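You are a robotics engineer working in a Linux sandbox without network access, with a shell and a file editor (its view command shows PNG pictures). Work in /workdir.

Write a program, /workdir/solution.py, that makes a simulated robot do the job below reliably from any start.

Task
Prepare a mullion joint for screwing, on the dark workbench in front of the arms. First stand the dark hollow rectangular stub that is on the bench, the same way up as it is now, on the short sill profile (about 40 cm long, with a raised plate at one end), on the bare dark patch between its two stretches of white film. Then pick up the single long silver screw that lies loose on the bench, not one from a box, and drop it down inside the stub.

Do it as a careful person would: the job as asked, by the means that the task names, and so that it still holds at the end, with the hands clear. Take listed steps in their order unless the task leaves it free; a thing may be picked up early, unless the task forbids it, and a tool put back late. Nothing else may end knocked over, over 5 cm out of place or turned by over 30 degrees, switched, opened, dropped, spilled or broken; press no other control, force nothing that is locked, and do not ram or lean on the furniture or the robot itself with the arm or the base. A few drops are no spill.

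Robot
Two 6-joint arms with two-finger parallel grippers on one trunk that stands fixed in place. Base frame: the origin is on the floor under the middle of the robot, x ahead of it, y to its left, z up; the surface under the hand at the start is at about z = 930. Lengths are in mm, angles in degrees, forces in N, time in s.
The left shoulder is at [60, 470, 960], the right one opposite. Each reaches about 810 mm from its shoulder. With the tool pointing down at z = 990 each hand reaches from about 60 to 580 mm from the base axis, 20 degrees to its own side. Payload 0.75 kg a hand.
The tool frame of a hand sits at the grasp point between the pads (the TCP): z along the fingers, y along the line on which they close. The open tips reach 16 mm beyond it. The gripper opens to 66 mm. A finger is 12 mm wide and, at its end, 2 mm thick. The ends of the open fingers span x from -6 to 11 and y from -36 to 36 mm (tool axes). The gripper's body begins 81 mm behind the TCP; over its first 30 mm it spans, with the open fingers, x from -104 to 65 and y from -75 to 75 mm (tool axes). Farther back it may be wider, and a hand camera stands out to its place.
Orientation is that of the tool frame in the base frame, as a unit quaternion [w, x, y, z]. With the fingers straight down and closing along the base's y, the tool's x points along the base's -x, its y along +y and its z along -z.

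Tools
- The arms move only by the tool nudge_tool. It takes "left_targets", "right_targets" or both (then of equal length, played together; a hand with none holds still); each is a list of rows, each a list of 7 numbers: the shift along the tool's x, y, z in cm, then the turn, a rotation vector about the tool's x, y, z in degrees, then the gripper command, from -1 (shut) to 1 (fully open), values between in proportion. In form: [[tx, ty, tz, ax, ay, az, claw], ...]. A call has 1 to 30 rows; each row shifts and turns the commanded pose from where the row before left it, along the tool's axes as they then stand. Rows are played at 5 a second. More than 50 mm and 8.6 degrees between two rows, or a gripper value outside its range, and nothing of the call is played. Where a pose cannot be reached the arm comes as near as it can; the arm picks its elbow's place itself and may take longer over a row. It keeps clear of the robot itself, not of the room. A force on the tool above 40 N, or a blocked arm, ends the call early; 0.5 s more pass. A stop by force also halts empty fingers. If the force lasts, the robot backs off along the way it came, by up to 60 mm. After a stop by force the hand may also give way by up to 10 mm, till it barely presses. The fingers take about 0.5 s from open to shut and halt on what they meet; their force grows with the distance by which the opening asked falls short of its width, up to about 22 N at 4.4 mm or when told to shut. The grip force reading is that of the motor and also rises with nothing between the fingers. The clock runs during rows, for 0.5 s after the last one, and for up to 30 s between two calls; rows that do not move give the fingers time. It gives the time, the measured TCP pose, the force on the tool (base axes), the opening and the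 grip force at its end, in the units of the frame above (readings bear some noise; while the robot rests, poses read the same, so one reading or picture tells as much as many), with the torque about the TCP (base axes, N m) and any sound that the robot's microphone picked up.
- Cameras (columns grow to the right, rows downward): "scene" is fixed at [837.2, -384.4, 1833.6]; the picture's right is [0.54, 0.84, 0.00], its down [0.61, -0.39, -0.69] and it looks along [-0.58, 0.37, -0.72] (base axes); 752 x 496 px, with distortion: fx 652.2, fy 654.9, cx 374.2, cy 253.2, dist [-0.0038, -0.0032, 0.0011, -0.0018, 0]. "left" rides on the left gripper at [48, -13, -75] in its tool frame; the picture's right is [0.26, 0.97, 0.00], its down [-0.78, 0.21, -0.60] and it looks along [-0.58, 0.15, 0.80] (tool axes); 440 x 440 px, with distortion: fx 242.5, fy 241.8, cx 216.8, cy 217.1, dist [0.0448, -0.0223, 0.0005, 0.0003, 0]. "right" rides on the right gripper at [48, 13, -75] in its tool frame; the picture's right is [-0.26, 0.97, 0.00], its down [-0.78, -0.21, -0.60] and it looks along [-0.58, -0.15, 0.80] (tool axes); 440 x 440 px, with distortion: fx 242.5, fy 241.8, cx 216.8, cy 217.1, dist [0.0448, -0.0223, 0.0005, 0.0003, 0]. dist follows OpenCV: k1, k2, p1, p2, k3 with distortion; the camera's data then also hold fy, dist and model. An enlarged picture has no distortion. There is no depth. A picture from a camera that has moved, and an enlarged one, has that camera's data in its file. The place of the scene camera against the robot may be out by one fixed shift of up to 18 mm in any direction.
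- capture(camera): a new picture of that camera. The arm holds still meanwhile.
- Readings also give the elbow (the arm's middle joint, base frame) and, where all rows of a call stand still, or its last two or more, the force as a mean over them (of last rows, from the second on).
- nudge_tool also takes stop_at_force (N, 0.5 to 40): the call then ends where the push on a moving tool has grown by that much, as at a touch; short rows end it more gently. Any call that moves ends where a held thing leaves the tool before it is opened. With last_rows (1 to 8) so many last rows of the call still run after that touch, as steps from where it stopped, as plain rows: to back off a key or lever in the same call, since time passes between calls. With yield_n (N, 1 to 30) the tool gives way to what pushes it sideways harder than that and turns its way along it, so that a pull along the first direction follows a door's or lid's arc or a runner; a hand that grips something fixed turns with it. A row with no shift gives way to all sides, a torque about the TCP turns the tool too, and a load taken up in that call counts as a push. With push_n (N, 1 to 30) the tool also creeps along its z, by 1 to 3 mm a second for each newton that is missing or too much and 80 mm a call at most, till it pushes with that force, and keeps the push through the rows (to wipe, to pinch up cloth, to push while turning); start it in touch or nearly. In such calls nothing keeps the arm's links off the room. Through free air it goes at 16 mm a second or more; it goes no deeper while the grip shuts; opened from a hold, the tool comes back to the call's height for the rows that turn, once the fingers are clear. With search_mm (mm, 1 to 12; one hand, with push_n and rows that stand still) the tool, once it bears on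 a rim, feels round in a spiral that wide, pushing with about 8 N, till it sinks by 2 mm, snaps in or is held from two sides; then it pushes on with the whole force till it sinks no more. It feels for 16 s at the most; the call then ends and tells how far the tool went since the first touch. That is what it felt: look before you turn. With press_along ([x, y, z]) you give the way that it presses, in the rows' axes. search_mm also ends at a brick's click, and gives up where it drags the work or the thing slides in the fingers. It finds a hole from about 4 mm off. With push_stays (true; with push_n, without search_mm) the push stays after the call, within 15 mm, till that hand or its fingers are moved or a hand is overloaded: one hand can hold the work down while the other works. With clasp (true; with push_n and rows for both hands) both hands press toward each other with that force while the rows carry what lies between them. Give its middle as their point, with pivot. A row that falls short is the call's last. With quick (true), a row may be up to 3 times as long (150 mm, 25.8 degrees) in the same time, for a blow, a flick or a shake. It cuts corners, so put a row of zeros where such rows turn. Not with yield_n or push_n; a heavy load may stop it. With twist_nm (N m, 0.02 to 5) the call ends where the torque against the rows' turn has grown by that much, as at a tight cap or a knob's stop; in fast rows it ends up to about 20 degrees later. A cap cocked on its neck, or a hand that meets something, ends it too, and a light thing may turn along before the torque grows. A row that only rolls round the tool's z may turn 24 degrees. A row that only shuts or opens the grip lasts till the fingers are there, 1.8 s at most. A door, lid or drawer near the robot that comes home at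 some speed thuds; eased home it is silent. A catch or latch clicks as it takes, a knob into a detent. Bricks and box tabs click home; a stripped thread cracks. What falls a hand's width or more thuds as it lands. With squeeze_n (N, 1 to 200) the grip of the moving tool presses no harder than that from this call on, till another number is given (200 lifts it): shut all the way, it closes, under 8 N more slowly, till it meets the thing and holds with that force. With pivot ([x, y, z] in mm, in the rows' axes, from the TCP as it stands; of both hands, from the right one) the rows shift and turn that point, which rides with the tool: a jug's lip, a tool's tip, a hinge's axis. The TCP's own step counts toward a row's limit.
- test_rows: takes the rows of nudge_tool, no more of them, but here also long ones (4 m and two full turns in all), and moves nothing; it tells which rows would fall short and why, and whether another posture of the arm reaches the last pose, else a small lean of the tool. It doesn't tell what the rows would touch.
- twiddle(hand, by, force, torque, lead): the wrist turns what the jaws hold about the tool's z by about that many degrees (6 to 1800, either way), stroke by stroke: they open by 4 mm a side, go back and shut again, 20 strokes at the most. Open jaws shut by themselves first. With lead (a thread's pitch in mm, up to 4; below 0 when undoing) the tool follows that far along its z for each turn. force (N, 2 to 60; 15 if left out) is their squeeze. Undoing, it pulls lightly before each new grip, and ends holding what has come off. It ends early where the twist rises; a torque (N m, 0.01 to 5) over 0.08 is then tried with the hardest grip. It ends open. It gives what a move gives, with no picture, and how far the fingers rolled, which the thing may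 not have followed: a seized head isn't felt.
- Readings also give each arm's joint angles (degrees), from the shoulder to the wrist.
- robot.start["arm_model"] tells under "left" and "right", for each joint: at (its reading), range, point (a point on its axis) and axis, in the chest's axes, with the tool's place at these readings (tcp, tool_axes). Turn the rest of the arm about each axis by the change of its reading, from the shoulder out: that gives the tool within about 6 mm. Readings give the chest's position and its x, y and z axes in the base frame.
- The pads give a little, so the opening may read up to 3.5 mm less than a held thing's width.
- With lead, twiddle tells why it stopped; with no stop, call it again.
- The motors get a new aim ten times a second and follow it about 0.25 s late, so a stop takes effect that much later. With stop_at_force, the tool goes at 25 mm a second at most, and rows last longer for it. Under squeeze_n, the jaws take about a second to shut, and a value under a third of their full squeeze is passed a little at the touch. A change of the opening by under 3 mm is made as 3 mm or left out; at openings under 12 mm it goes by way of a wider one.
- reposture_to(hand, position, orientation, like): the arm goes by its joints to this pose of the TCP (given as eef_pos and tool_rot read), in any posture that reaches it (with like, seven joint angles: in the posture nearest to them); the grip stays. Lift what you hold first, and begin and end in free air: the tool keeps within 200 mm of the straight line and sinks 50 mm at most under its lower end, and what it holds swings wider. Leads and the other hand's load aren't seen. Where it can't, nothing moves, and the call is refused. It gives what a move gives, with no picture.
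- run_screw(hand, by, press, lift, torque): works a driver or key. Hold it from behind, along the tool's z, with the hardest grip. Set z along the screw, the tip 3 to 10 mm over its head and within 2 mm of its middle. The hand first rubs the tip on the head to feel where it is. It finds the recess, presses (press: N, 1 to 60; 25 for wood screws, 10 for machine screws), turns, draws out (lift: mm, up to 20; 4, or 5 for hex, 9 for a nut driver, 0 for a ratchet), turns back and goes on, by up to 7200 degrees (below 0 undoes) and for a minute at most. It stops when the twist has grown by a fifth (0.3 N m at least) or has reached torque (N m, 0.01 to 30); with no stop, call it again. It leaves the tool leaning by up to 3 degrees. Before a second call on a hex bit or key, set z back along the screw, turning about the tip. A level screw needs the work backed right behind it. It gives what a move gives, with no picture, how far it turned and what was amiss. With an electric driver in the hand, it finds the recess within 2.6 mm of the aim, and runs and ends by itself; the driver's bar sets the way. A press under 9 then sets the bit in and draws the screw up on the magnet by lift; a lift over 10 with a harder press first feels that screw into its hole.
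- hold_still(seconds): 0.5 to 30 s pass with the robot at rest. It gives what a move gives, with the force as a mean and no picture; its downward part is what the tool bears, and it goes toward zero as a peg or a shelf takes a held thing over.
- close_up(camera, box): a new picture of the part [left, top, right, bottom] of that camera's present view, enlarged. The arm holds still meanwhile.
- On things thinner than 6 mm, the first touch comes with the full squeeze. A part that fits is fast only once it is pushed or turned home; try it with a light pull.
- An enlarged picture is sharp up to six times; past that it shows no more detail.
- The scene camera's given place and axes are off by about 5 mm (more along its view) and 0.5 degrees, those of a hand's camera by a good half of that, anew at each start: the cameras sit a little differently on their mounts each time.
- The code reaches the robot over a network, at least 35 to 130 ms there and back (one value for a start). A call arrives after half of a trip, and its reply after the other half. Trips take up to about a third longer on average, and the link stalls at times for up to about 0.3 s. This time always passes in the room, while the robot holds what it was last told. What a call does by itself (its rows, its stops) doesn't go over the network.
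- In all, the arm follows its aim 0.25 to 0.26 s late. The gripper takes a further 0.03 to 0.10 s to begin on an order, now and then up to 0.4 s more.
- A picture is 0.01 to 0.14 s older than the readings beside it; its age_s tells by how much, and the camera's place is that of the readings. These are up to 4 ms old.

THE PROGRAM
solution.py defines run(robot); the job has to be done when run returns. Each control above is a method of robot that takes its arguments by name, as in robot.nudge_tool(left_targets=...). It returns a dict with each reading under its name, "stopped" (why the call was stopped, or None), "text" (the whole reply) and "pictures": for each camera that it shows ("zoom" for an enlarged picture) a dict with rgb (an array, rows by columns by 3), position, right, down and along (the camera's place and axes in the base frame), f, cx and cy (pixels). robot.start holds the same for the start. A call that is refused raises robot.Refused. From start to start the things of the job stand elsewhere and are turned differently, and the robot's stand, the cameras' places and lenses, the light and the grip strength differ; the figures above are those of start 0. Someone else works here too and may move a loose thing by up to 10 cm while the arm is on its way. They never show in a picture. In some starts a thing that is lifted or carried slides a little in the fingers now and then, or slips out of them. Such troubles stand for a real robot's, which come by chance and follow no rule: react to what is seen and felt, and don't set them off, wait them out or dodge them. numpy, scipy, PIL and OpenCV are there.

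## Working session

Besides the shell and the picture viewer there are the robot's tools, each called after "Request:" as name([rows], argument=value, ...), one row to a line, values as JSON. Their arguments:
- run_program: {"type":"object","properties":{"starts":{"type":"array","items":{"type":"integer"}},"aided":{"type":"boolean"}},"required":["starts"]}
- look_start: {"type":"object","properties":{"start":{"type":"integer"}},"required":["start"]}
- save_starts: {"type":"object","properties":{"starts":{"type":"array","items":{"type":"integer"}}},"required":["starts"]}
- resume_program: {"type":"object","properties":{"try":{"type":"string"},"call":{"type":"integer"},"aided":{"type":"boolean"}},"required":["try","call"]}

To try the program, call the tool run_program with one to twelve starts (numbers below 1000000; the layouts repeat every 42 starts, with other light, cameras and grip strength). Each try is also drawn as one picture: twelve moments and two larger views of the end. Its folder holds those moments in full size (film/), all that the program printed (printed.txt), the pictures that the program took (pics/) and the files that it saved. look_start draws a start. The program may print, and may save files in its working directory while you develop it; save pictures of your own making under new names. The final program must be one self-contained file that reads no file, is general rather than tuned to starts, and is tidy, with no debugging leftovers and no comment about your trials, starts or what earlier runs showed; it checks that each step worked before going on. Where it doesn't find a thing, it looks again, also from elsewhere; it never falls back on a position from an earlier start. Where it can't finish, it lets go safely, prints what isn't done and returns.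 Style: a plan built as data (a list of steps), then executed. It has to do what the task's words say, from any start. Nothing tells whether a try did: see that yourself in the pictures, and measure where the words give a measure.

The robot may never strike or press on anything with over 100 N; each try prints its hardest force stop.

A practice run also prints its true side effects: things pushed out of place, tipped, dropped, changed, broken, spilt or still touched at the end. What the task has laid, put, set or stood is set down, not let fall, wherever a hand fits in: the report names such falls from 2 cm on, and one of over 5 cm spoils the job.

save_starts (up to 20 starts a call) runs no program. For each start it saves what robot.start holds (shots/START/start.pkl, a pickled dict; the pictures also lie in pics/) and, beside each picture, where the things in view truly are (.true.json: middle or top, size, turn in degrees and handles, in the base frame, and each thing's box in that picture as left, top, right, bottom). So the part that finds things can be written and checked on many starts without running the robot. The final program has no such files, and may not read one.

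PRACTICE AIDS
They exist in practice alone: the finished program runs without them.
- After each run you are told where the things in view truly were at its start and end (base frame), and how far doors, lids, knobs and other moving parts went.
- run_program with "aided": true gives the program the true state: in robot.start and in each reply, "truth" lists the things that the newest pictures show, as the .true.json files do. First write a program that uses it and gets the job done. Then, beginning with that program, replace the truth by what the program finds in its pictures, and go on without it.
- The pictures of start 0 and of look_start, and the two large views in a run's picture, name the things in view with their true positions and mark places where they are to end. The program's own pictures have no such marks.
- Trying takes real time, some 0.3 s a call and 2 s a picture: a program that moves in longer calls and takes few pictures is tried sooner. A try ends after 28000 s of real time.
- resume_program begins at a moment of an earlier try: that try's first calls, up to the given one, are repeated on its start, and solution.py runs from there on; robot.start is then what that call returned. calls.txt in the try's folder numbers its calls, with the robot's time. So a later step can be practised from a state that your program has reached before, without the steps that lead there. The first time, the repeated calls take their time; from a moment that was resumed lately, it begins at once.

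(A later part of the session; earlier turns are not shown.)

View /workdir/v/m1.png

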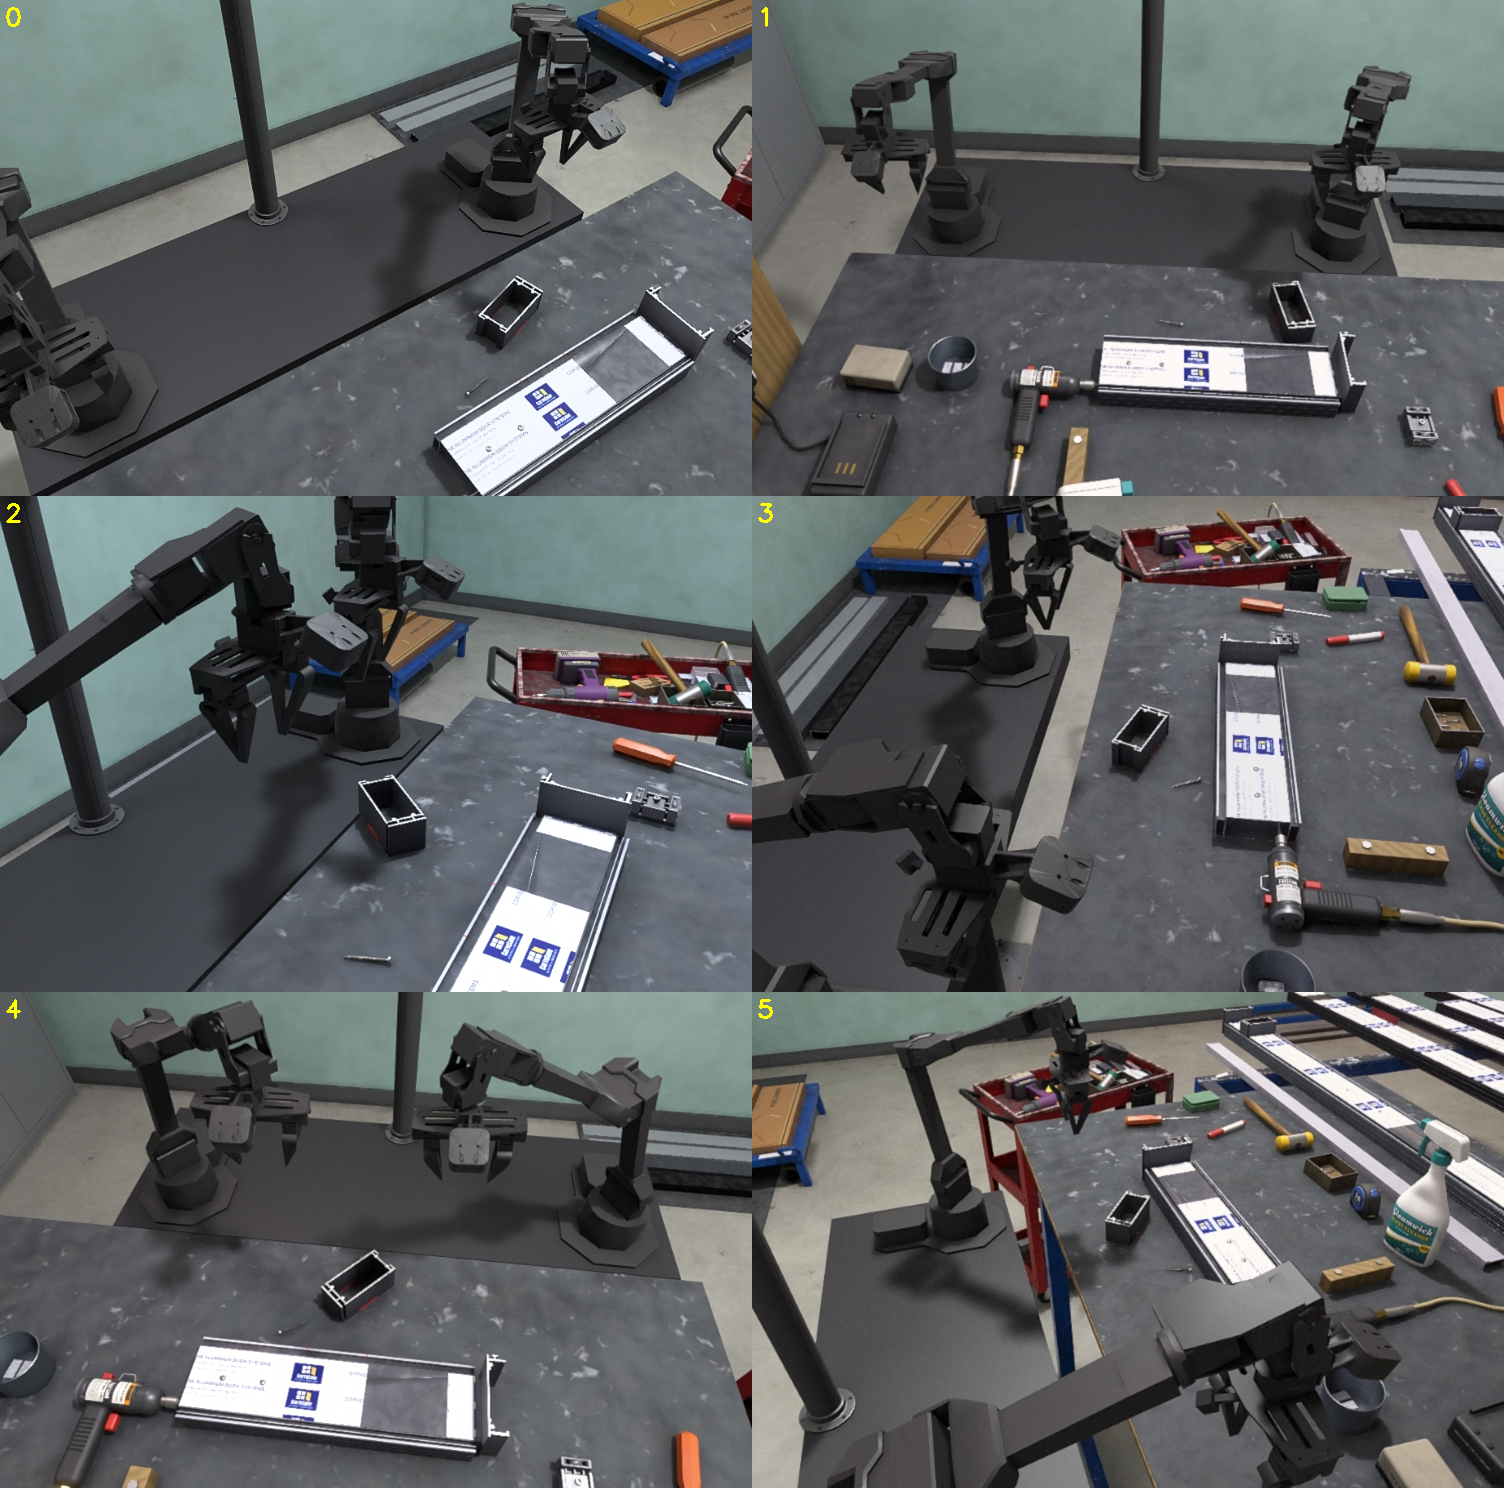

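View /workdir/v/m2.png

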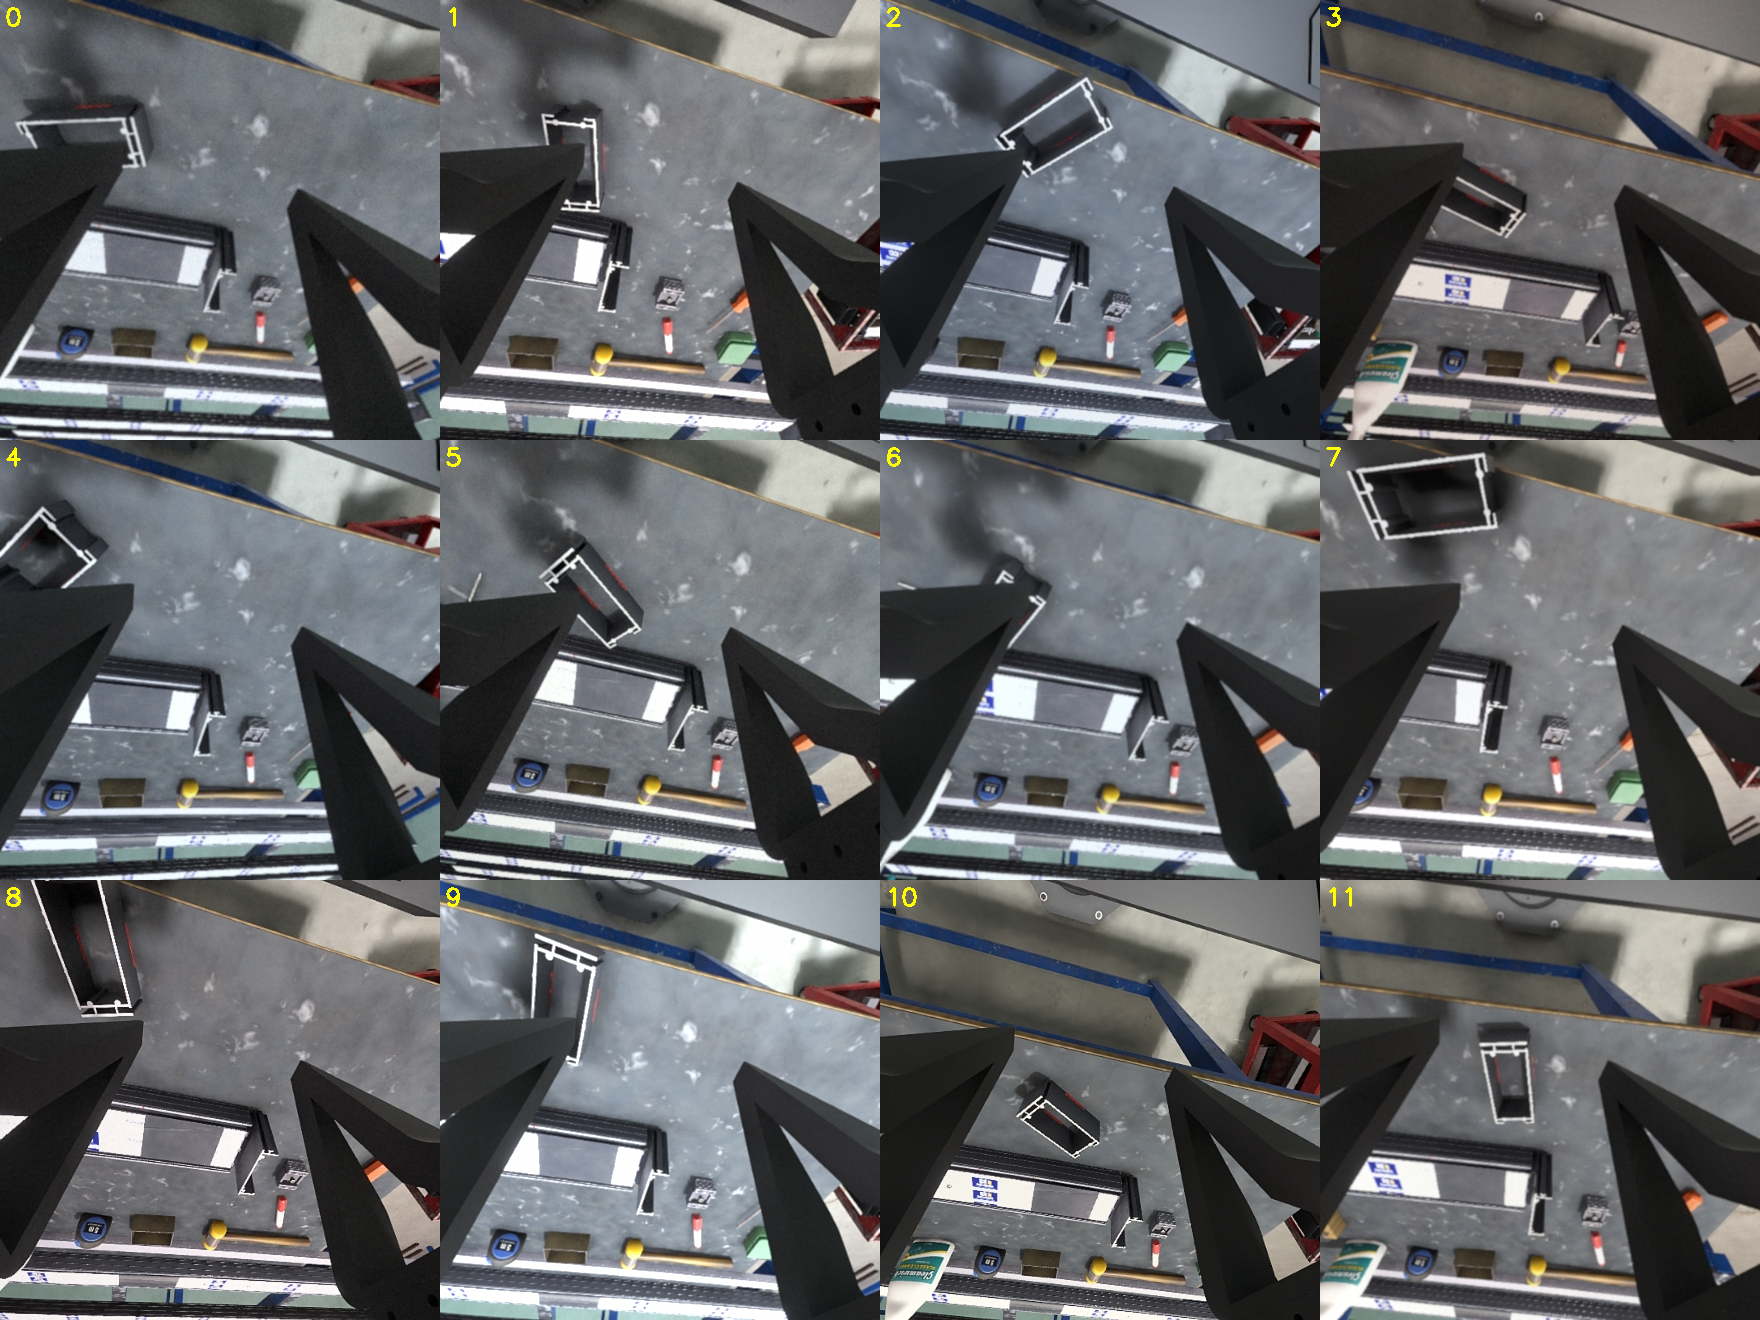

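```bash
cd /workdir; cat > tab.py <<'E'
import json,pickle,numpy as np
for s in range(60):
    t=json.load(open(f'shots/{s}/pics/000_scene.true.json'))['things']
    d=pickle.load(open(f'shots/{s}/start.pkl','rb'))
    g={x['name']:x for x in t}
    def f(n):
        if n not in g: return '-'
        x=g[n]; return f"{x.get('centre',x.get('top'))} y{x['yaw']}"
    print(s,'stub',f('grey mullion stub'),'| screw',f('long screw'),'| top',f('sill profile top'),'| L',np.round(d['left_eef_pos']),'R',np.round(d['right_eef_pos']),np.round(d['pictures']['scene']['position']), d['pictures']['left']['f'], d['pictures']['scene']['f'])
E
python3 tab.py | sed 's/\.0//g; s/, 955//; s/, 934//'
```

```text
0 stub [367, 192] y106 | screw [442, 63] y-80 | top [550, 240, 975] y180 | L [ 277.  314. 1168.] R [ 300. -470. 1158.] [ 837. -384. 1834.] 242.5 652.2
1 stub [392, 305] y10 | screw [414, 65] y79 | top [550, 240, 975] y180 | L [ 296.  374. 1168.] R [ 300. -470. 1158.] [1274.   28. 1960.] 242.5 664.4
2 stub [306, 92] y-41 | screw [394, -137] y20 | top [550, 40, 975] y180 | L [ 262.  125. 1166.] R [ 266. -118. 1167.] [ 658. -587. 1479.] 242.5 656.6
3 stub [406, 83] y70 | screw [490, 0] y25 | top [600, 190, 975] y180 | L [ 256.  139. 1167.] R [ 300. -470. 1158.] [ 480. -789. 1692.] 242.5 650.4
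4 stub [352, -36] y-42 | screw [432, -136] y-57 | top [550, 40, 975] y180 | L [ 269.  109. 1166.] R [ 302. -185. 1189.] [ 841.   34. 1694.] 242.5 514.4
5 stub [398, 214] y-130 | screw [446, 49] y-24 | top [550, 240, 975] y180 | L [ 309.  282. 1167.] R [ 300. -470. 1158.] [  86. -740. 1658.] 242.5 581.7
6 stub [409, 99] y-29 | screw [413, -20] y82 | top [550, 190, 975] y180 | L [ 289.  206. 1168.] R [ 300. -470. 1158.] [1014. -156. 1738.] 242.5 664.4
7 stub [288, 188] y-72 | screw [408, -62] y-4 | top [550, 140, 975] y180 | L [ 298.  294. 1168.] R [ 300. -470. 1158.] [ 116. -658. 1736.] 242.5 509
8 stub [309, 185] y16 | screw [439, 89] y116 | top [550, 290, 975] y180 | L [ 295.  298. 1168.] R [ 300. -470. 1158.] [ 868.   99. 1888.] 242.5 550.4
9 stub [310, 32] y174 | screw [404, -132] y-40 | top [550, 40, 975] y180 | L [ 264.  122. 1166.] R [ 261. -127. 1167.] [ 872. -391. 1514.] 242.5 664.4
10 stub [458, 123] y-125 | screw [515, -60] y-116 | top [650, 140, 975] y180 | L [ 256.  137. 1166.] R [ 300. -470. 1158.] [ 331. -705. 1768.] 242.5 664.4
11 stub [384, 69] y-171 | screw [503, -210] y84 | top [600, -10, 975] y180 | L [ 272.  101. 1166.] R [ 266. -118. 1166.] [ 648. -444. 1726.] 242.5 569.1
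12 stub [315, 138] y6 | screw [410, 13] y55 | top [550, 190, 975] y180 | L [ 284.  213. 1167.] R [ 300. -470. 1158.] [ 895.  471. 1546.] 242.5 544
13 stub [356, 58] y97 | screw [430, 58] y-17 | top [550, 240, 975] y180 | L [ 278.  221. 1168.] R [ 301. -470. 1158.] [ 892. -651. 1593.] 242.5 664.4
14 stub [331, -11] y-109 | screw [480, -97] y106 | top [600, 90, 975] y180 | L [ 274.   95. 1166.] R [ 267. -114. 1166.] [ 594.  538. 1662.] 242.5 623.8
15 stub [474, 124] y163 | screw [509, -62] y88 | top [650, 140, 975] y180 | L [ 288.  208. 1168.] R [ 301. -470. 1158.] [ 981.  -96. 1823.] 242.5 610.5
16 stub [387, 315] y-162 | screw [453, 48] y119 | top [550, 240, 975] y180 | L [ 289.  375. 1168.] R [ 300. -470. 1158.] [1017. -296. 1672.] 242.5 604.5
17 stub [366, 138] y132 | screw [446, 28] y104 | top [550, 240, 975] y180 | L [ 313.  279. 1167.] R [ 301. -470. 1158.] [ 730.  332. 1848.] 242.5 483.7
18 stub [398, 120] y163 | screw [491, -96] y40 | top [600, 90, 975] y180 | L [ 299.  191. 1167.] R [ 300. -470. 1159.] [1019.  -48. 1694.] 242.5 581
19 stub [379, 24] y-116 | screw [464, -181] y-63 | top [600, -10, 975] y180 | L [ 272.  101. 1166.] R [ 256. -136. 1167.] [ 289. -560. 1669.] 242.5 664.4
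20 stub [421, 157] y-111 | screw [486, -105] y-80 | top [600, 90, 975] y180 | L [ 292.  201. 1167.] R [ 300. -471. 1158.] [ 696.  429. 1674.] 242.5 507.3
21 stub [305, 109] y-105 | screw [439, 44] y180 | top [550, 240, 975] y180 | L [ 276.  222. 1167.] R [ 300. -470. 1158.] [ 395. -687. 1822.] 242.5 664.4
22 stub [285, 89] y-71 | screw [428, -60] y-40 | top [550, 140, 975] y180 | L [ 309.  173. 1167.] R [ 300. -470. 1158.] [ 808. -501. 1778.] 242.5 664.4
23 stub [438, 307] y97 | screw [446, 67] y32 | top [550, 240, 975] y180 | L [ 291.  301. 1168.] R [ 301. -470. 1158.] [ 661. -729. 1622.] 242.5 664.4
24 stub [348, 143] y54 | screw [398, 47] y40 | top [550, 240, 975] y180 | L [ 299.  294. 1191.] R [ 300. -470. 1159.] [ 762.  499. 1703.] 242.5 496.8
25 stub [320, 158] y170 | screw [456, -68] y94 | top [550, 140, 975] y180 | L [ 292.  202. 1167.] R [ 300. -470. 1159.] [ 914. -137. 1796.] 242.5 599.6
26 stub [422, 218] y140 | screw [462, 31] y127 | top [600, 240, 975] y180 | L [ 308.  284. 1167.] R [ 300. -470. 1158.] [1372. -146. 1942.] 242.5 664.4
27 stub [335, 3] y-132 | screw [445, -141] y33 | top [550, 40, 975] y180 | L [ 269.  110. 1166.] R [ 268. -110. 1166.] [ 402. -609. 1603.] 242.5 664.4
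28 stub [374, -91] y-92 | screw [441, -166] y-40 | top [550, 40, 975] y180 | L [ 301.  470. 1164.] R [ 288. -207. 1167.] [ 189.  660. 1689.] 242.5 664.4
29 stub [434, -45] y1 | screw [536, -239] y84 | top [650, -60, 975] y180 | L [ 300.  470. 1164.] R [ 298. -191. 1168.] [1145.  198. 1590.] 242.5 634.8
30 stub [354, 105] y-132 | screw [461, -128] y-90 | top [550, 40, 975] y180 | L [ 307.  178. 1167.] R [ 300. -470. 1159.] [ 582.  385. 1701.] 242.5 610.7
31 stub [387, 15] y63 | screw [453, -96] y-125 | top [600, 90, 975] y180 | L [ 266.  116. 1166.] R [ 274.  -95. 1167.] [ 984. -195. 1553.] 242.5 651
32 stub [442, 60] y-173 | screw [475, -86] y-49 | top [600, 90, 975] y180 | L [ 266.  117. 1167.] R [ 269. -109. 1166.] [ 843.  111. 1721.] 242.5 524.1
33 stub [487, 107] y94 | screw [549, -149] y148 | top [650, 40, 975] y180 | L [ 266.  119. 1166.] R [ 301. -470. 1158.] [1124. -239. 1594.] 242.5 656.9
34 stub [403, -179] y2 | screw [505, -240] y-33 | top [650, -60, 975] y180 | L [ 301.  470. 1196.] R [ 299. -293. 1200.] [ 761.  461. 1805.] 242.5 664.4
35 stub [439, 11] y40 | screw [519, -131] y-81 | top [650, 40, 975] y180 | L [ 267.  114. 1166.] R [ 274.  -94. 1166.] [ 890.  329. 1624.] 242.5 531.3
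36 stub [420, 311] y101 | screw [407, 59] y129 | top [550, 240, 975] y180 | L [ 305.  389. 1168.] R [ 300. -470. 1159.] [-244.  380. 1542.] 242.5 625.9
37 stub [322, 125] y86 | screw [417, -62] y172 | top [550, 140, 975] y180 | L [ 272.  228. 1167.] R [ 301. -470. 1158.] [1074. -295. 1568.] 242.5 661.4
38 stub [349, 84] y83 | screw [457, -122] y76 | top [600, 90, 975] y180 | L [ 301.  186. 1166.] R [ 274.  -98. 1167.] [ 662. -382. 1717.] 242.5 644.3
39 stub [437, 105] y136 | screw [548, -171] y112 | top [650, 40, 975] y180 | L [ 255.  139. 1167.] R [ 270. -106. 1166.] [ 608. -543. 1638.] 242.5 593.9
40 stub [386, 283] y147 | screw [403, 60] y-13 | top [550, 240, 975] y180 | L [ 353.  458. 1168.] R [ 300. -470. 1159.] [1007.  264. 1708.] 242.5 611.2
41 stub [408, 101] y-77 | screw [398, -55] y26 | top [550, 140, 975] y180 | L [ 293.  200. 1167.] R [ 300. -470. 1158.] [ 807. -622. 1688.] 242.5 664.4
42 stub [367, 192] y106 | screw [442, 63] y-80 | top [550, 240, 975] y180 | L [ 314.  277. 1167.] R [ 300. -470. 1158.] [ 924. -574. 1639.] 242.5 664.4
43 stub [392, 305] y10 | screw [414, 65] y79 | top [550, 240, 975] y180 | L [ 282.  309. 1169.] R [ 301. -470. 1158.] [1090.  200. 1595.] 242.5 630.9
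44 stub [306, 92] y-41 | screw [394, -137] y20 | top [550, 40, 975] y180 | L [ 272.  101. 1166.] R [ 268. -110. 1166.] [ 644. -458. 1642.] 242.5 648.8
45 stub [406, 83] y70 | screw [490, 0] y25 | top [600, 190, 975] y180 | L [ 309.  174. 1167.] R [ 301. -471. 1158.] [ 552. -854. 1588.] 242.5 664.4
46 stub [352, -36] y-42 | screw [432, -135] y-57 | top [550, 40, 975] y180 | L [ 269.  109. 1166.] R [ 254. -140. 1166.] [ 804. -336. 1633.] 242.5 664.4
47 stub [398, 214] y-130 | screw [446, 49] y-24 | top [550, 240, 975] y180 | L [ 288.  304. 1167.] R [ 300. -470. 1158.] [ 527.  493. 1803.] 242.5 605
48 stub [409, 99] y-29 | screw [413, -20] y82 | top [550, 190, 975] y180 | L [ 273.  226. 1168.] R [ 301. -470. 1158.] [ 858. -544. 1724.] 242.5 664.4
49 stub [288, 188] y-72 | screw [408, -62] y-4 | top [550, 140, 975] y180 | L [ 303.  289. 1167.] R [ 300. -470. 1159.] [ 851. -638. 1543.] 242.5 664.4
50 stub [309, 185] y16 | screw [439, 89] y116 | top [550, 290, 975] y180 | L [ 304.  288. 1167.] R [ 301. -470. 1158.] [1089.  514. 2009.] 242.5 664.4
51 stub [310, 32] y174 | screw [404, -132] y-40 | top [550, 40, 975] y180 | L [ 273.   97. 1166.] R [ 260. -130. 1167.] [ 906. -114. 1624.] 242.5 560.8
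52 stub [458, 123] y-125 | screw [515, -60] y-116 | top [650, 140, 975] y180 | L [ 302.  186. 1166.] R [ 301. -470. 1158.] [ 242. -680. 1767.] 242.5 664.4
53 stub [384, 69] y-171 | screw [503, -210] y84 | top [600, -10, 975] y180 | L [ 271.  105. 1166.] R [ 260. -129. 1166.] [ 679. -410. 1732.] 242.5 561.9
54 stub [315, 138] y6 | screw [410, 13] y55 | top [550, 190, 975] y180 | L [ 284.  213. 1196.] R [ 300. -470. 1158.] [ 908.  411. 1602.] 242.5 533.2
55 stub [356, 58] y97 | screw [430, 58] y-17 | top [550, 240, 975] y180 | L [ 280.  217. 1168.] R [ 301. -470. 1158.] [ 810. -555. 1758.] 242.5 664.4
56 stub [331, -11] y-109 | screw [480, -97] y106 | top [600, 90, 975] y180 | L [ 268.  111. 1167.] R [ 259. -131. 1167.] [ 290.  642. 1583.] 242.5 664.4
57 stub [474, 124] y163 | screw [509, -62] y88 | top [650, 140, 975] y180 | L [ 303.  184. 1167.] R [ 301. -470. 1159.] [ 863. -726. 1617.] 242.5 664.4
58 stub [387, 315] y-162 | screw [453, 48] y119 | top [550, 240, 975] y180 | L [ 326.  369. 1168.] R [ 300. -470. 1159.] [ 906.  434. 1635.] 242.5 561.5
59 stub [366, 138] y132 | screw [446, 28] y104 | top [550, 240, 975] y180 | L [ 311.  281. 1167.] R [ 301. -470. 1158.] [ 667. -618. 1793.] 242.5 664.4
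```

```bash
cd /workdir; cat > solution.py <<'E'
import numpy as np, pickle, time
from scipy.spatial.transform import Rotation as Rot
LOG=[]
def quat2R(q): return Rot.from_quat([q[1],q[2],q[3],q[0]]).as_matrix()
DOWN=np.diag([-1.,1.,-1.])
def rows_to(p0,R0,p1,R1,claw,step=25,astep=6):
    rv=Rot.from_matrix(R0.T@R1).as_rotvec()
    n=int(max(1,np.ceil(np.linalg.norm(p1-p0)/step),np.ceil(np.degrees(np.linalg.norm(rv))/astep)))
    rows=[];R=R0
    for i in range(n):
        rows.append(list(R.T@(p1-p0)/n/10)+list(np.degrees(rv)/n)+[claw])
        R=R@Rot.from_rotvec(rv/n).as_matrix()
    return [[float(x) for x in r] for r in rows]
def run(robot):
    s=robot.start
    def log(tag,r):
        LOG.append((tag,r)); print('==',tag,list(r.get('pictures',{})),r.get('time_s'),r.get('left_eef_pos'),r.get('left_tool_rot'),r.get('left_ft_force'),r.get('stopped'))
        return r
    log('start',s)
    r=log('z1',robot.close_up(camera='scene',box=[460,260,560,360])); print(r['text']); print(r.keys()); print({k:v for k,v in r['pictures']['zoom'].items() if k!='rgb'},r['pictures']['zoom']['rgb'].shape)
    log('z2',robot.close_up(camera='scene',box=[560,270,730,440]))
    log('z3',robot.close_up(camera='scene',box=[420,360,560,495]))
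    p=np.array(s['left_eef_pos']);R=quat2R(s['left_tool_rot'])
    def go(p1,R1,claw=1):
        nonlocal p,R
        p1=np.array(p1,float)
        rows=rows_to(p,R,p1,R1,claw)
        r=robot.nudge_tool(left_targets=rows); p,R=p1,R1
        return log('go %s'%p1,r)
    r=go([300,250,1150],DOWN); print(r['text'])
    for i in range(3): go([300,250,1150],DOWN)
    log('hold',robot.hold_still(seconds=2))
    go([300,250,1100],DOWN)
    go([300,250,1150],DOWN)
    go([300,250,1200],DOWN)
    go([300,250,1150],DOWN)
    lean=lambda a: Rot.from_euler('y',-a,degrees=True).as_matrix()@DOWN
    go([370,195,1090],lean(-15))
    log('cap',robot.capture(camera='left'))
    log('z4',robot.close_up(camera='left',box=[100,80,340,320]))
    go([370,195,1090],lean(-15),-1)
    log('cap',robot.capture(camera='left'))
    go([500,240,1090],lean(0),1)
    log('cap',robot.capture(camera='left'))
    log('z5',robot.close_up(camera='left',box=[60,60,340,340]))
    print(robot.test_rows(left_targets=[[-30,0,0,0,0,0,1]])['text'])
    pickle.dump(LOG,open('log.pkl','wb'))
E
```

```text
(no output)
```

Request:
run_program(starts=[0], aided=true)

```text
start 0: the program ran to its end; ended at 16 s after 21 calls; force stops 0; side effects: none; picture: runs/004_start0/film.png
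truly, at the start (base frame, mm): grey mullion stub middle [367.0, 192.0, 955.0], turned 106.0 degrees; sill profile top top [550.0, 240.0, 975.0], turned 180.0 degrees; long screw middle [442.0, 63.0, 934.0], turned -80.0 degrees; grey mullion stub bore top [368.0, 188.0, 930.0], turned 106.0 degrees; black-topped battery middle [575.0, -473.0, 953.0], turned -95.0 degrees; sill end channel middle [548.0, 354.0, 959.0], slid to 9.0 (shut 0.0, open 20.0); scrap tin middle [560.0, -330.0, 960.0], turned -180.0 degrees; short sill profile middle [550.0, 150.0, 952.0], turned 180.0 degrees; front sill screw middle [550.0, 50.0, 964.0], turned 180.0 degrees; battery charger plug middle [690.0, -637.0, 1060.0], turned -180.0 degrees; second connector far cheek middle [630.0, 481.0, 947.0], slid to 3.2 (shut 0.0, open 3.0)
truly, at the end (base frame, mm): grey mullion stub middle [367.0, 192.0, 955.0], turned 106.0 degrees; sill profile top top [550.0, 240.0, 975.0], turned 180.0 degrees; long screw middle [442.0, 63.0, 934.0], turned -80.0 degrees; grey mullion stub bore top [368.0, 188.0, 930.0], turned 106.0 degrees; short sill profile middle [550.0, 150.0, 952.0], turned 180.0 degrees; sill end channel middle [548.0, 354.0, 959.0], slid to 9.0 (shut 0.0, open 20.0); front sill screw middle [550.0, 50.0, 964.0], turned 180.0 degrees; rear sill screw middle [550.0, -10.0, 964.0], turned 180.0 degrees; second connector far cheek middle [630.0, 481.0, 947.0], slid to 3.2 (shut 0.0, open 3.0); second connector screw middle [630.0, 500.0, 959.0], turned to 1800.0 degrees (shut 0.0, open 1800.0); mullion connector middle [630.0, 500.0, 945.0], turned 180.0 degrees; black-topped battery middle [575.0, -473.0, 953.0], turned -95.0 degrees; grey air screwdriver spindle middle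 [585.0, -69.0, 951.0], turned to 0.0 degrees (shut 0.0, open 360.0); second connector near cheek middle [630.0, 519.0, 947.0], slid to 3.2 (shut 0.0, open 3.0); scrap tin middle [560.0, -330.0, 960.0], turned -180.0 degrees; battery charger plug middle [690.0, -637.0, 1060.0], turned -180.0 degrees
truly, parts that move: sill end channel slides from 0 (shut) to 20 (open) mm: 9 at the start, 9 to 9 on the way, 9 at the end; second connector far cheek slides from 0 (shut) to 3 (open) mm: 3.2 at the start, 3.2 to 3.2 on the way, 3.2 at the end; second connector screw turns from 0 (shut) to 1800 (open) degrees: 1800 at the start, 1800 to 1800 on the way, 1800 at the end; grey air screwdriver spindle turns from 0 (shut) to 360 (open) degrees: 0 at the start, 0 to 0 on the way, 0 at the end; second connector near cheek slides from 0 (shut) to 3 (open) mm: 3.2 at the start, 3.2 to 3.2 on the way, 3.2 at the end
52, 3)
== z2 ['zoom'] None None None None None
== z3 ['zoom'] None None None None None
== go [ 300.  250. 1150.] [] 1.6 [297.5, 254.0, 1150.3] [-0.003, 0.001, 1.0, 0.004] [-9.1, 9.2, -11.2] None
time_s: 1.6
left_eef_pos: [297.5, 254.0, 1150.3]
left_tool_rot: [-0.003, 0.001, 1.0, 0.004]
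left_ft_force: [-9.1, 9.2, -11.2]
left_moment: [0.22, 0.23, -0.04]
left_opening: 65.9
left_finger_force: 0.0
left_joint angles: [42.4, -4.5, 0.0, 77.8, -0.1, 107.4, 42.2]
left_elbow: [85.9, 446.2, 1263.9]
right_eef_pos: [300.4, -470.1, 1158.2]
right_tool_rot: [-0.004, -0.002, 1.0, -0.001]
right_ft_force: [1.1, 0.6, 0.5]
right_moment: [-0.08, 0.03, 0.02]
right_opening: 65.9
right_finger_force: 0.1
right_joint angles: [0.1, -19.2, 0.0, 90.8, -0.1, 108.9, -0.2]
right_elbow: [17.0, -469.9, 1263.0]
left joints allow a turn about the tool's z of: [210.0, -130.0]
chest position: [-0.1, -0.2, 959.9]
chest axes: [[1.0, 0.0, 0.0], [0.0, 1.0, 0.0], [0.0, 0.0, 1.0]]
== go [ 300.  250. 1150.] [] 2.5 [298.0, 252.9, 1150.6] [-0.003, 0.001, 1.0, 0.004] [-8.9, 9.9, -10.5] None
== go [ 300.  250. 1150.] [] 3.3 [298.1, 252.7, 1150.7] [-0.003, 0.001, 1.0, 0.003] [-9.1, 9.8, -9.5] None
== go [ 300.  250. 1150.] [] 4.1 [298.2, 252.6, 1150.9] [-0.003, 0.001, 1.0, 0.003] [-8.7, 9.3, -7.9] None
== hold [] 6.7 [298.5, 252.4, 1151.1] [-0.002, 0.001, 1.0, 0.003] [-6.8, 6.6, -6.2] None
== go [ 300.  250. 1100.] [] 7.7 [303.4, 247.7, 1094.9] [-0.009, 0.001, 1.0, 0.009] [12.5, -10.4, 7.7] None
== go [ 300.  250. 1150.] [] 8.8 [299.1, 251.4, 1149.3] [0.0, 0.001, 1.0, 0.002] [-10.5, 10.0, -12.8] None
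== go [ 300.  250. 1200.] [] 9.8 [298.6, 251.5, 1199.2] [0.0, 0.001, 1.0, 0.002] [-10.7, 10.7, -15.8] None
== go [ 300.  250. 1150.] [] 10.8 [303.8, 246.8, 1145.2] [-0.009, 0.001, 1.0, 0.01] [12.6, -11.2, 10.9] None
== go [ 370.  195. 1090.] [] 12.4 [368.5, 196.4, 1091.1] [-0.128, 0.0, 0.992, 0.003] [-18.7, 12.2, -13.1] None
== cap ['left'] None None None None None
== z4 ['zoom'] None None None None None
== go [ 370.  195. 1090.] [] 13.9 [369.0, 195.7, 1090.9] [-0.131, -0.001, 0.991, 0.001] [-6.9, 5.8, -3.5] None
== cap ['left'] None None None None None
== go [ 500.  240. 1090.] [] 16.0 [498.8, 238.9, 1090.9] [-0.003, -0.001, 1.0, -0.001] [-26.5, 13.4, -16.3] None
== cap ['left'] None None None None None
== z5 ['zoom'] None None None None None
left hand would fall short: row 1 (row 1: joint 5 at its end (1 is at the shoulder); short by 289.0 mm and 0.0 degrees; no clear posture reaches the last pose from here)
```

```bash
cd /workdir; ls runs/004_start0 runs/004_start0/*/; head -30 runs/004_start0/printed.txt | cut -c1-400; cat runs/004_start0/calls.txt | cut -c1-150 | head -30
```

```text
runs/004_start0:
calls.txt
film
film.png
log.pkl
pics
printed.txt
solution.py

runs/004_start0/film/:
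00_0s.png
01_0s.png
02_7s.png
03_7s.png
04_7s.png
05_7s.png
06_12s.png
07_12s.png
08_12s.png
09_12s.png
10_16s.png
11_16s.png

runs/004_start0/pics/:
000_left.json
000_left.png
000_right.json
000_right.png
000_scene.json
000_scene.png
001_zoom.json
001_zoom.png
002_zoom.json
002_zoom.png
003_zoom.json
003_zoom.png
016_left.json
016_left.png
017_zoom.json
017_zoom.png
019_left.json
019_left.png
021_left.json
021_left.png
022_zoom.json
022_zoom.png
== start ['scene', 'right', 'left'] 0.0 [277.4, 313.9, 1167.7] [-0.003, 0.001, 1.0, 0.003] [-0.1, 0.8, 0.8] None
== z1 ['zoom'] None None None None None
4.99 times; it has an f, cx and cy of its own
dict_keys(['stopped', 'text', '4.99 times; it has an f, cx and cy of its own', 'truth', 'pictures'])
{'position': array([ 837.2, -384.4, 1833.6]), 'right': array([0.5376, 0.8432, 0.    ]), 'down': array([ 0.6099, -0.3889, -0.6905]), 'along': array([-0.5822,  0.3712, -0.7234]), 'f': 3254.3, 'cx': -302.7, 'cy': -33.8, 'age_s': 0.029} (497, 752, 3)
== z2 ['zoom'] None None None None None
== z3 ['zoom'] None None None None None
== go [ 300.  250. 1150.] [] 1.6 [297.5, 254.0, 1150.3] [-0.003, 0.001, 1.0, 0.004] [-9.1, 9.2, -11.2] None
time_s: 1.6
left_eef_pos: [297.5, 254.0, 1150.3]
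left_tool_rot: [-0.003, 0.001, 1.0, 0.004]
left_ft_force: [-9.1, 9.2, -11.2]
left_moment: [0.22, 0.23, -0.04]
left_opening: 65.9
left_finger_force: 0.0
left_joint angles: [42.4, -4.5, 0.0, 77.8, -0.1, 107.4, 42.2]
left_elbow: [85.9, 446.2, 1263.9]
right_eef_pos: [300.4, -470.1, 1158.2]
right_tool_rot: [-0.004, -0.002, 1.0, -0.001]
right_ft_force: [1.1, 0.6, 0.5]
right_moment: [-0.08, 0.03, 0.02]
right_opening: 65.9
right_finger_force: 0.1
right_joint angles: [0.1, -19.2, 0.0, 90.8, -0.1, 108.9, -0.2]
right_elbow: [17.0, -469.9, 1263.0]
left joints allow a turn about the tool's z of: [210.0, -130.0]
chest position: [-0.1, -0.2, 959.9]
chest axes: [[1.0, 0.0, 0.0], [0.0, 1.0, 0.0], [0.0, 0.0, 1.0]]
== go [ 300.  250. 1150.] [] 2.5 [298.0, 252.9, 1150.6] [-0.003, 0.001, 1.0, 0.004] [-8.9, 9.9, -10.5] None
== go [ 300.  250. 1150.] [] 3.3 [298.1, 252.7, 1150.7] [-0.003, 0.001, 1.0, 0.003] [-9.1, 9.8, -9.5] None
1 0.1 s close_up
2 0.2 s close_up
3 0.4 s close_up
4 1.6 s nudge_tool
5 2.5 s nudge_tool
6 3.3 s nudge_tool
7 4.1 s nudge_tool
8 6.7 s hold_still
9 7.7 s nudge_tool
10 8.8 s nudge_tool
11 9.8 s nudge_tool
12 10.8 s nudge_tool
13 12.4 s nudge_tool
14 12.6 s capture
15 12.7 s close_up
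16 13.9 s nudge_tool
17 14.0 s capture
18 16.0 s nudge_tool
19 16.1 s capture
20 16.2 s close_up
21 16.4 s test_rows
```

```bash
cd /workdir; cat > cat.py <<'E'
import sys,cv2,numpy as np
out=sys.argv[1]; n=int(sys.argv[2]); H=int(sys.argv[3])
ims=[cv2.imread(f) for f in sys.argv[4:]]
ims=[cv2.resize(i,(int(i.shape[1]*H/i.shape[0]),H),interpolation=cv2.INTER_AREA if i.shape[0]>H else cv2.INTER_CUBIC) for i in ims]
rows=[np.hstack(ims[i:i+n]) for i in range(0,len(ims),n)]
W=max(r.shape[1] for r in rows)
cv2.imwrite(out,np.vstack([np.pad(r,((0,0),(0,W-r.shape[1]),(0,0))) for r in rows]))
E
P=runs/004_start0/pics; python3 cat.py v/a.png 2 497 $P/001_zoom.png $P/002_zoom.png $P/003_zoom.png $P/017_zoom.png;  python3 cat.py v/b.png 2 600 $P/016_left.png $P/019_left.png $P/021_left.png $P/022_zoom.png; cat $P/017_zoom.json
```

```text
{"position": [342.7, 182.6, 1173.8], "right": [-0.2467, 0.9665, 0.0715], "down": [0.903, 0.2024, 0.379], "along": [0.3519, 0.158, -0.9226], "f": 447.7, "cx": 214.2, "cy": 250.8, "age_s": 0.045}
```

View /workdir/v/a.png

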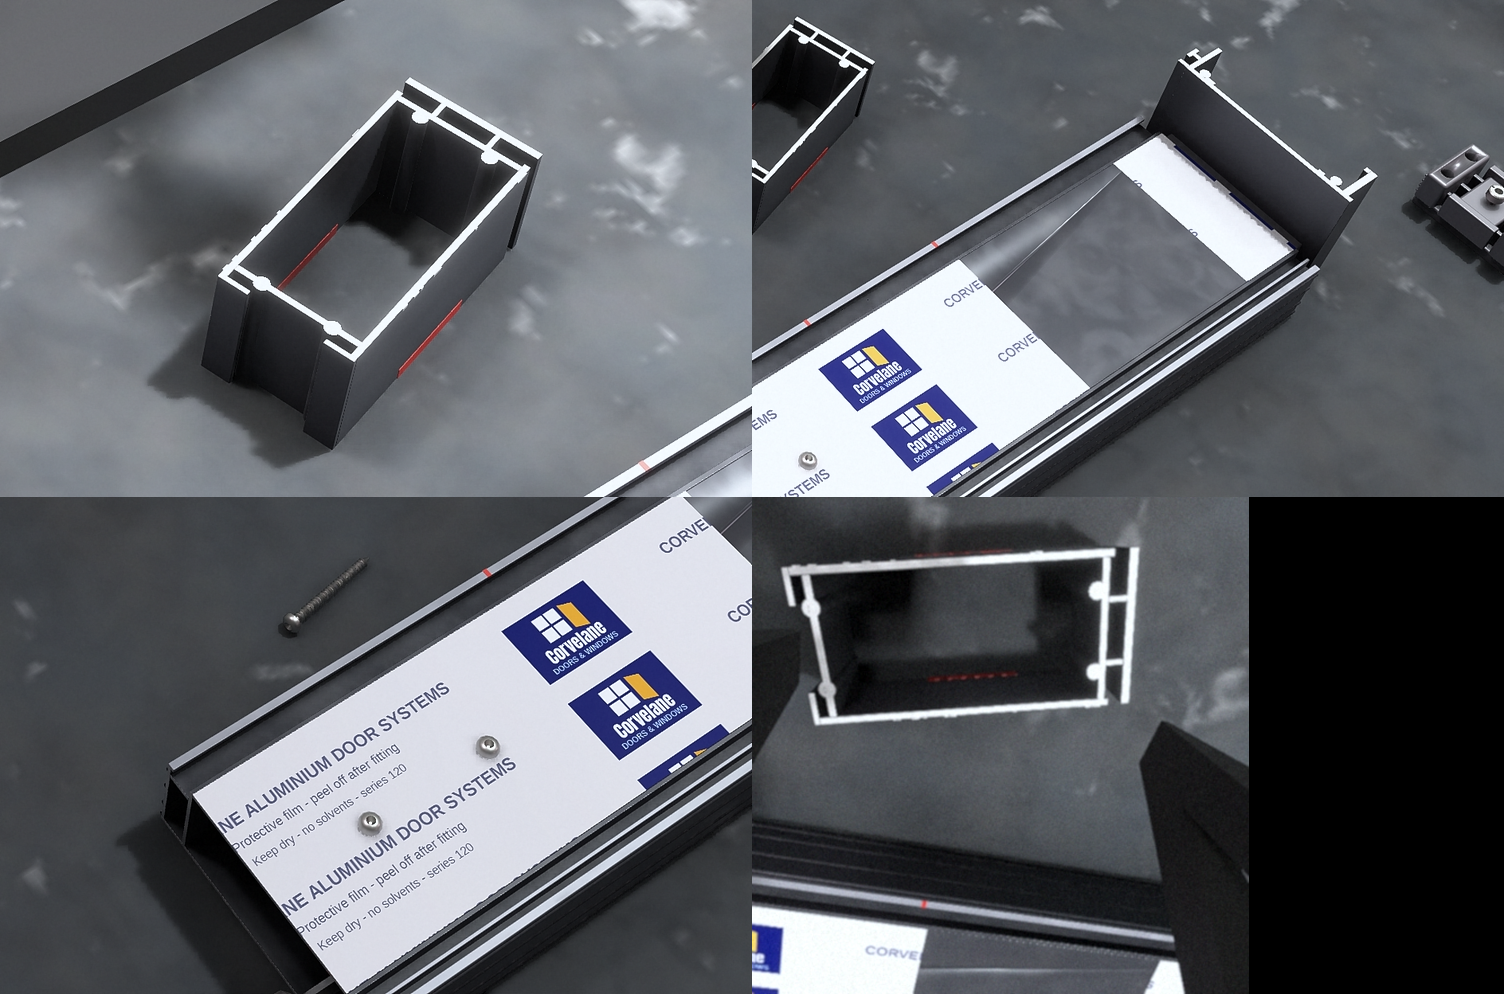

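View /workdir/v/b.png

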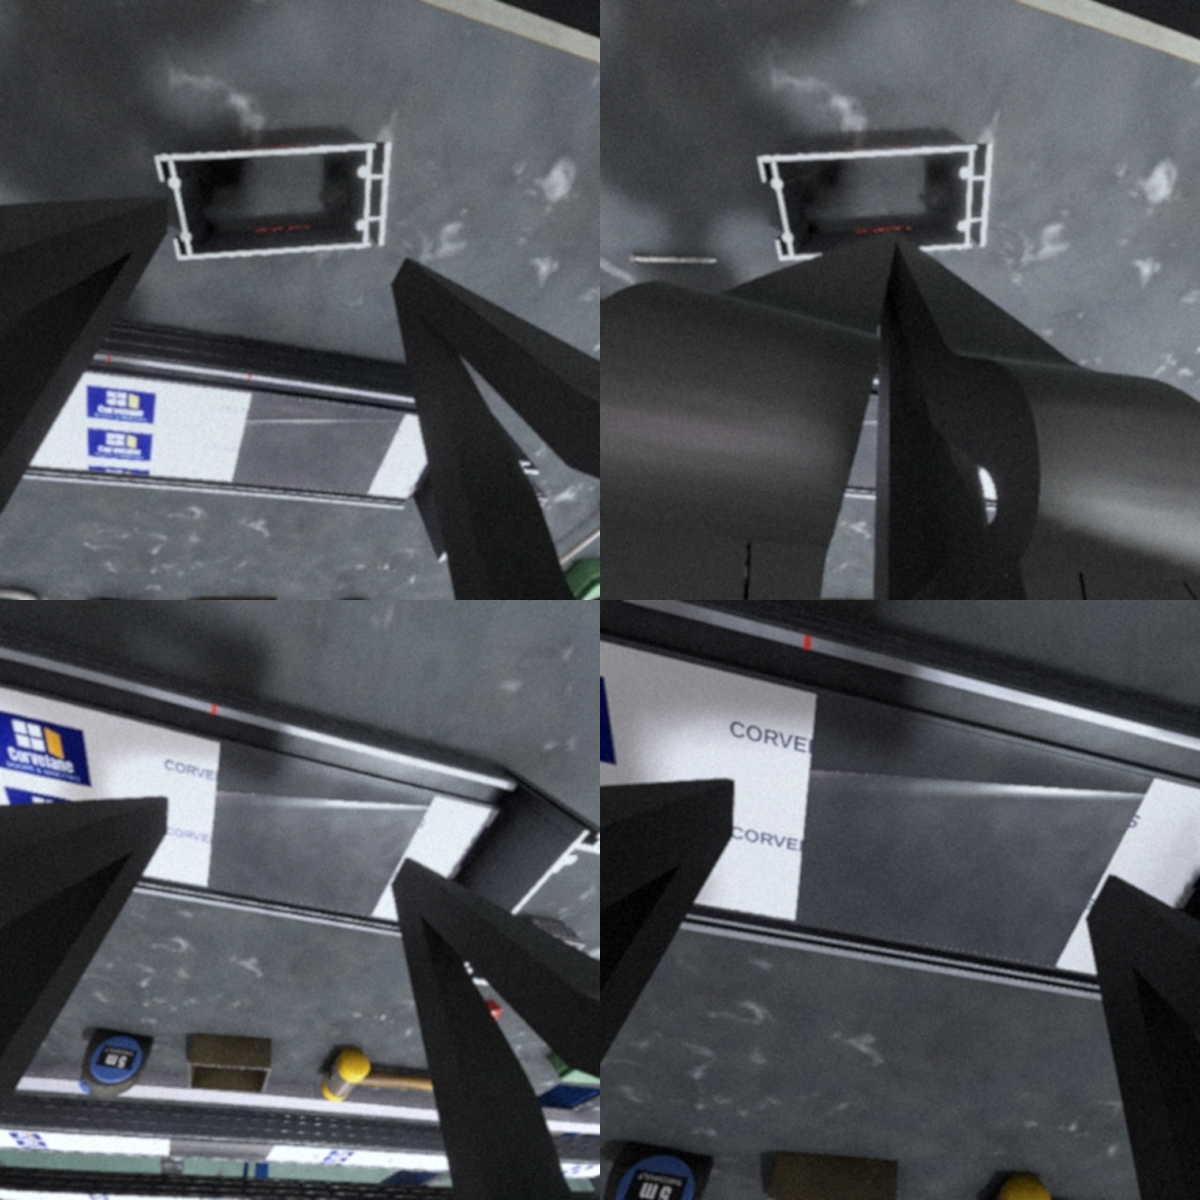

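```bash
cd /workdir; cat > lib.py <<'E'
import pickle,numpy as np,cv2,json
from scipy.spatial.transform import Rotation as Rot
def camRt(p):
    R=np.array([p['right'],p['down'],p['along']],float).T
    u,_,vt=np.linalg.svd(R); return u@vt,np.array(p['position'],float)
def proj(p,X):
    R,t=camRt(p); c=(np.asarray(X,float)-t)@R
    x=c[...,0]/c[...,2]; y=c[...,1]/c[...,2]
    if 'dist' in p:
        k1,k2,p1,p2,k3=p['dist']; r2=x*x+y*y; g=1+k1*r2+k2*r2*r2+k3*r2**3
        x,y=x*g+2*p1*x*y+p2*(r2+2*x*x),y*g+p1*(r2+2*y*y)+2*p2*x*y
    return np.stack([p['f']*x+p['cx'],p.get('fy',p['f'])*y+p['cy']],-1)
def ortho(p,c,yaw,w,h,res,z):
    a=np.radians(yaw); e1=np.array([np.cos(a),np.sin(a),0]); e2=np.array([-np.sin(a),np.cos(a),0])
    u=np.arange(-w/2,w/2+1e-6,res); v=np.arange(h/2,-h/2-1e-6,-res)
    X=np.array([c[0],c[1],z])+u[None,:,None]*e1+v[:,None,None]*e2
    uv=proj(p,X).astype(np.float32)
    return cv2.remap(p['rgb'],uv[...,0],uv[...,1],cv2.INTER_CUBIC)
def grid(im,res,step=10):
    im=im.copy(); h,w=im.shape[:2]; cx=(w-1)/2; cy=(h-1)/2
    for k in range(-40,41):
        x=int(round(cx+k*step/res)); y=int(round(cy+k*step/res))
        if 0<=x<w: im[:8,x]=(255,255,0); im[-8:,x]=(255,255,0); (k%2==0) and cv2.putText(im,str(k*step),(x-10,20),0,0.35,(255,255,0),1)
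        if 0<=y<h: im[y,:8]=(255,255,0); im[y,-8:]=(255,255,0); (k%2==0) and cv2.putText(im,str(-k*step),(10,y+4),0,0.35,(255,255,0),1)
    return im
def save(f,im): cv2.imwrite(f,im[...,::-1])
E
python3 - <<'E'
from lib import *
L=pickle.load(open('runs/004_start0/log.pkl','rb'))
D=dict(L)
a=grid(ortho(D['z1']['pictures']['zoom'],[367,192],106,170,100,0.15,980),0.15)
b=grid(ortho(D['z2']['pictures']['zoom'],[550,240],90,283,190,0.25,975),0.25)
W=max(a.shape[1],b.shape[1])
save('v/a.png',np.vstack([np.pad(i,((0,0),(0,W-i.shape[1]),(0,0))) for i in (a,b)]))
E
```

```text
(no output)
```

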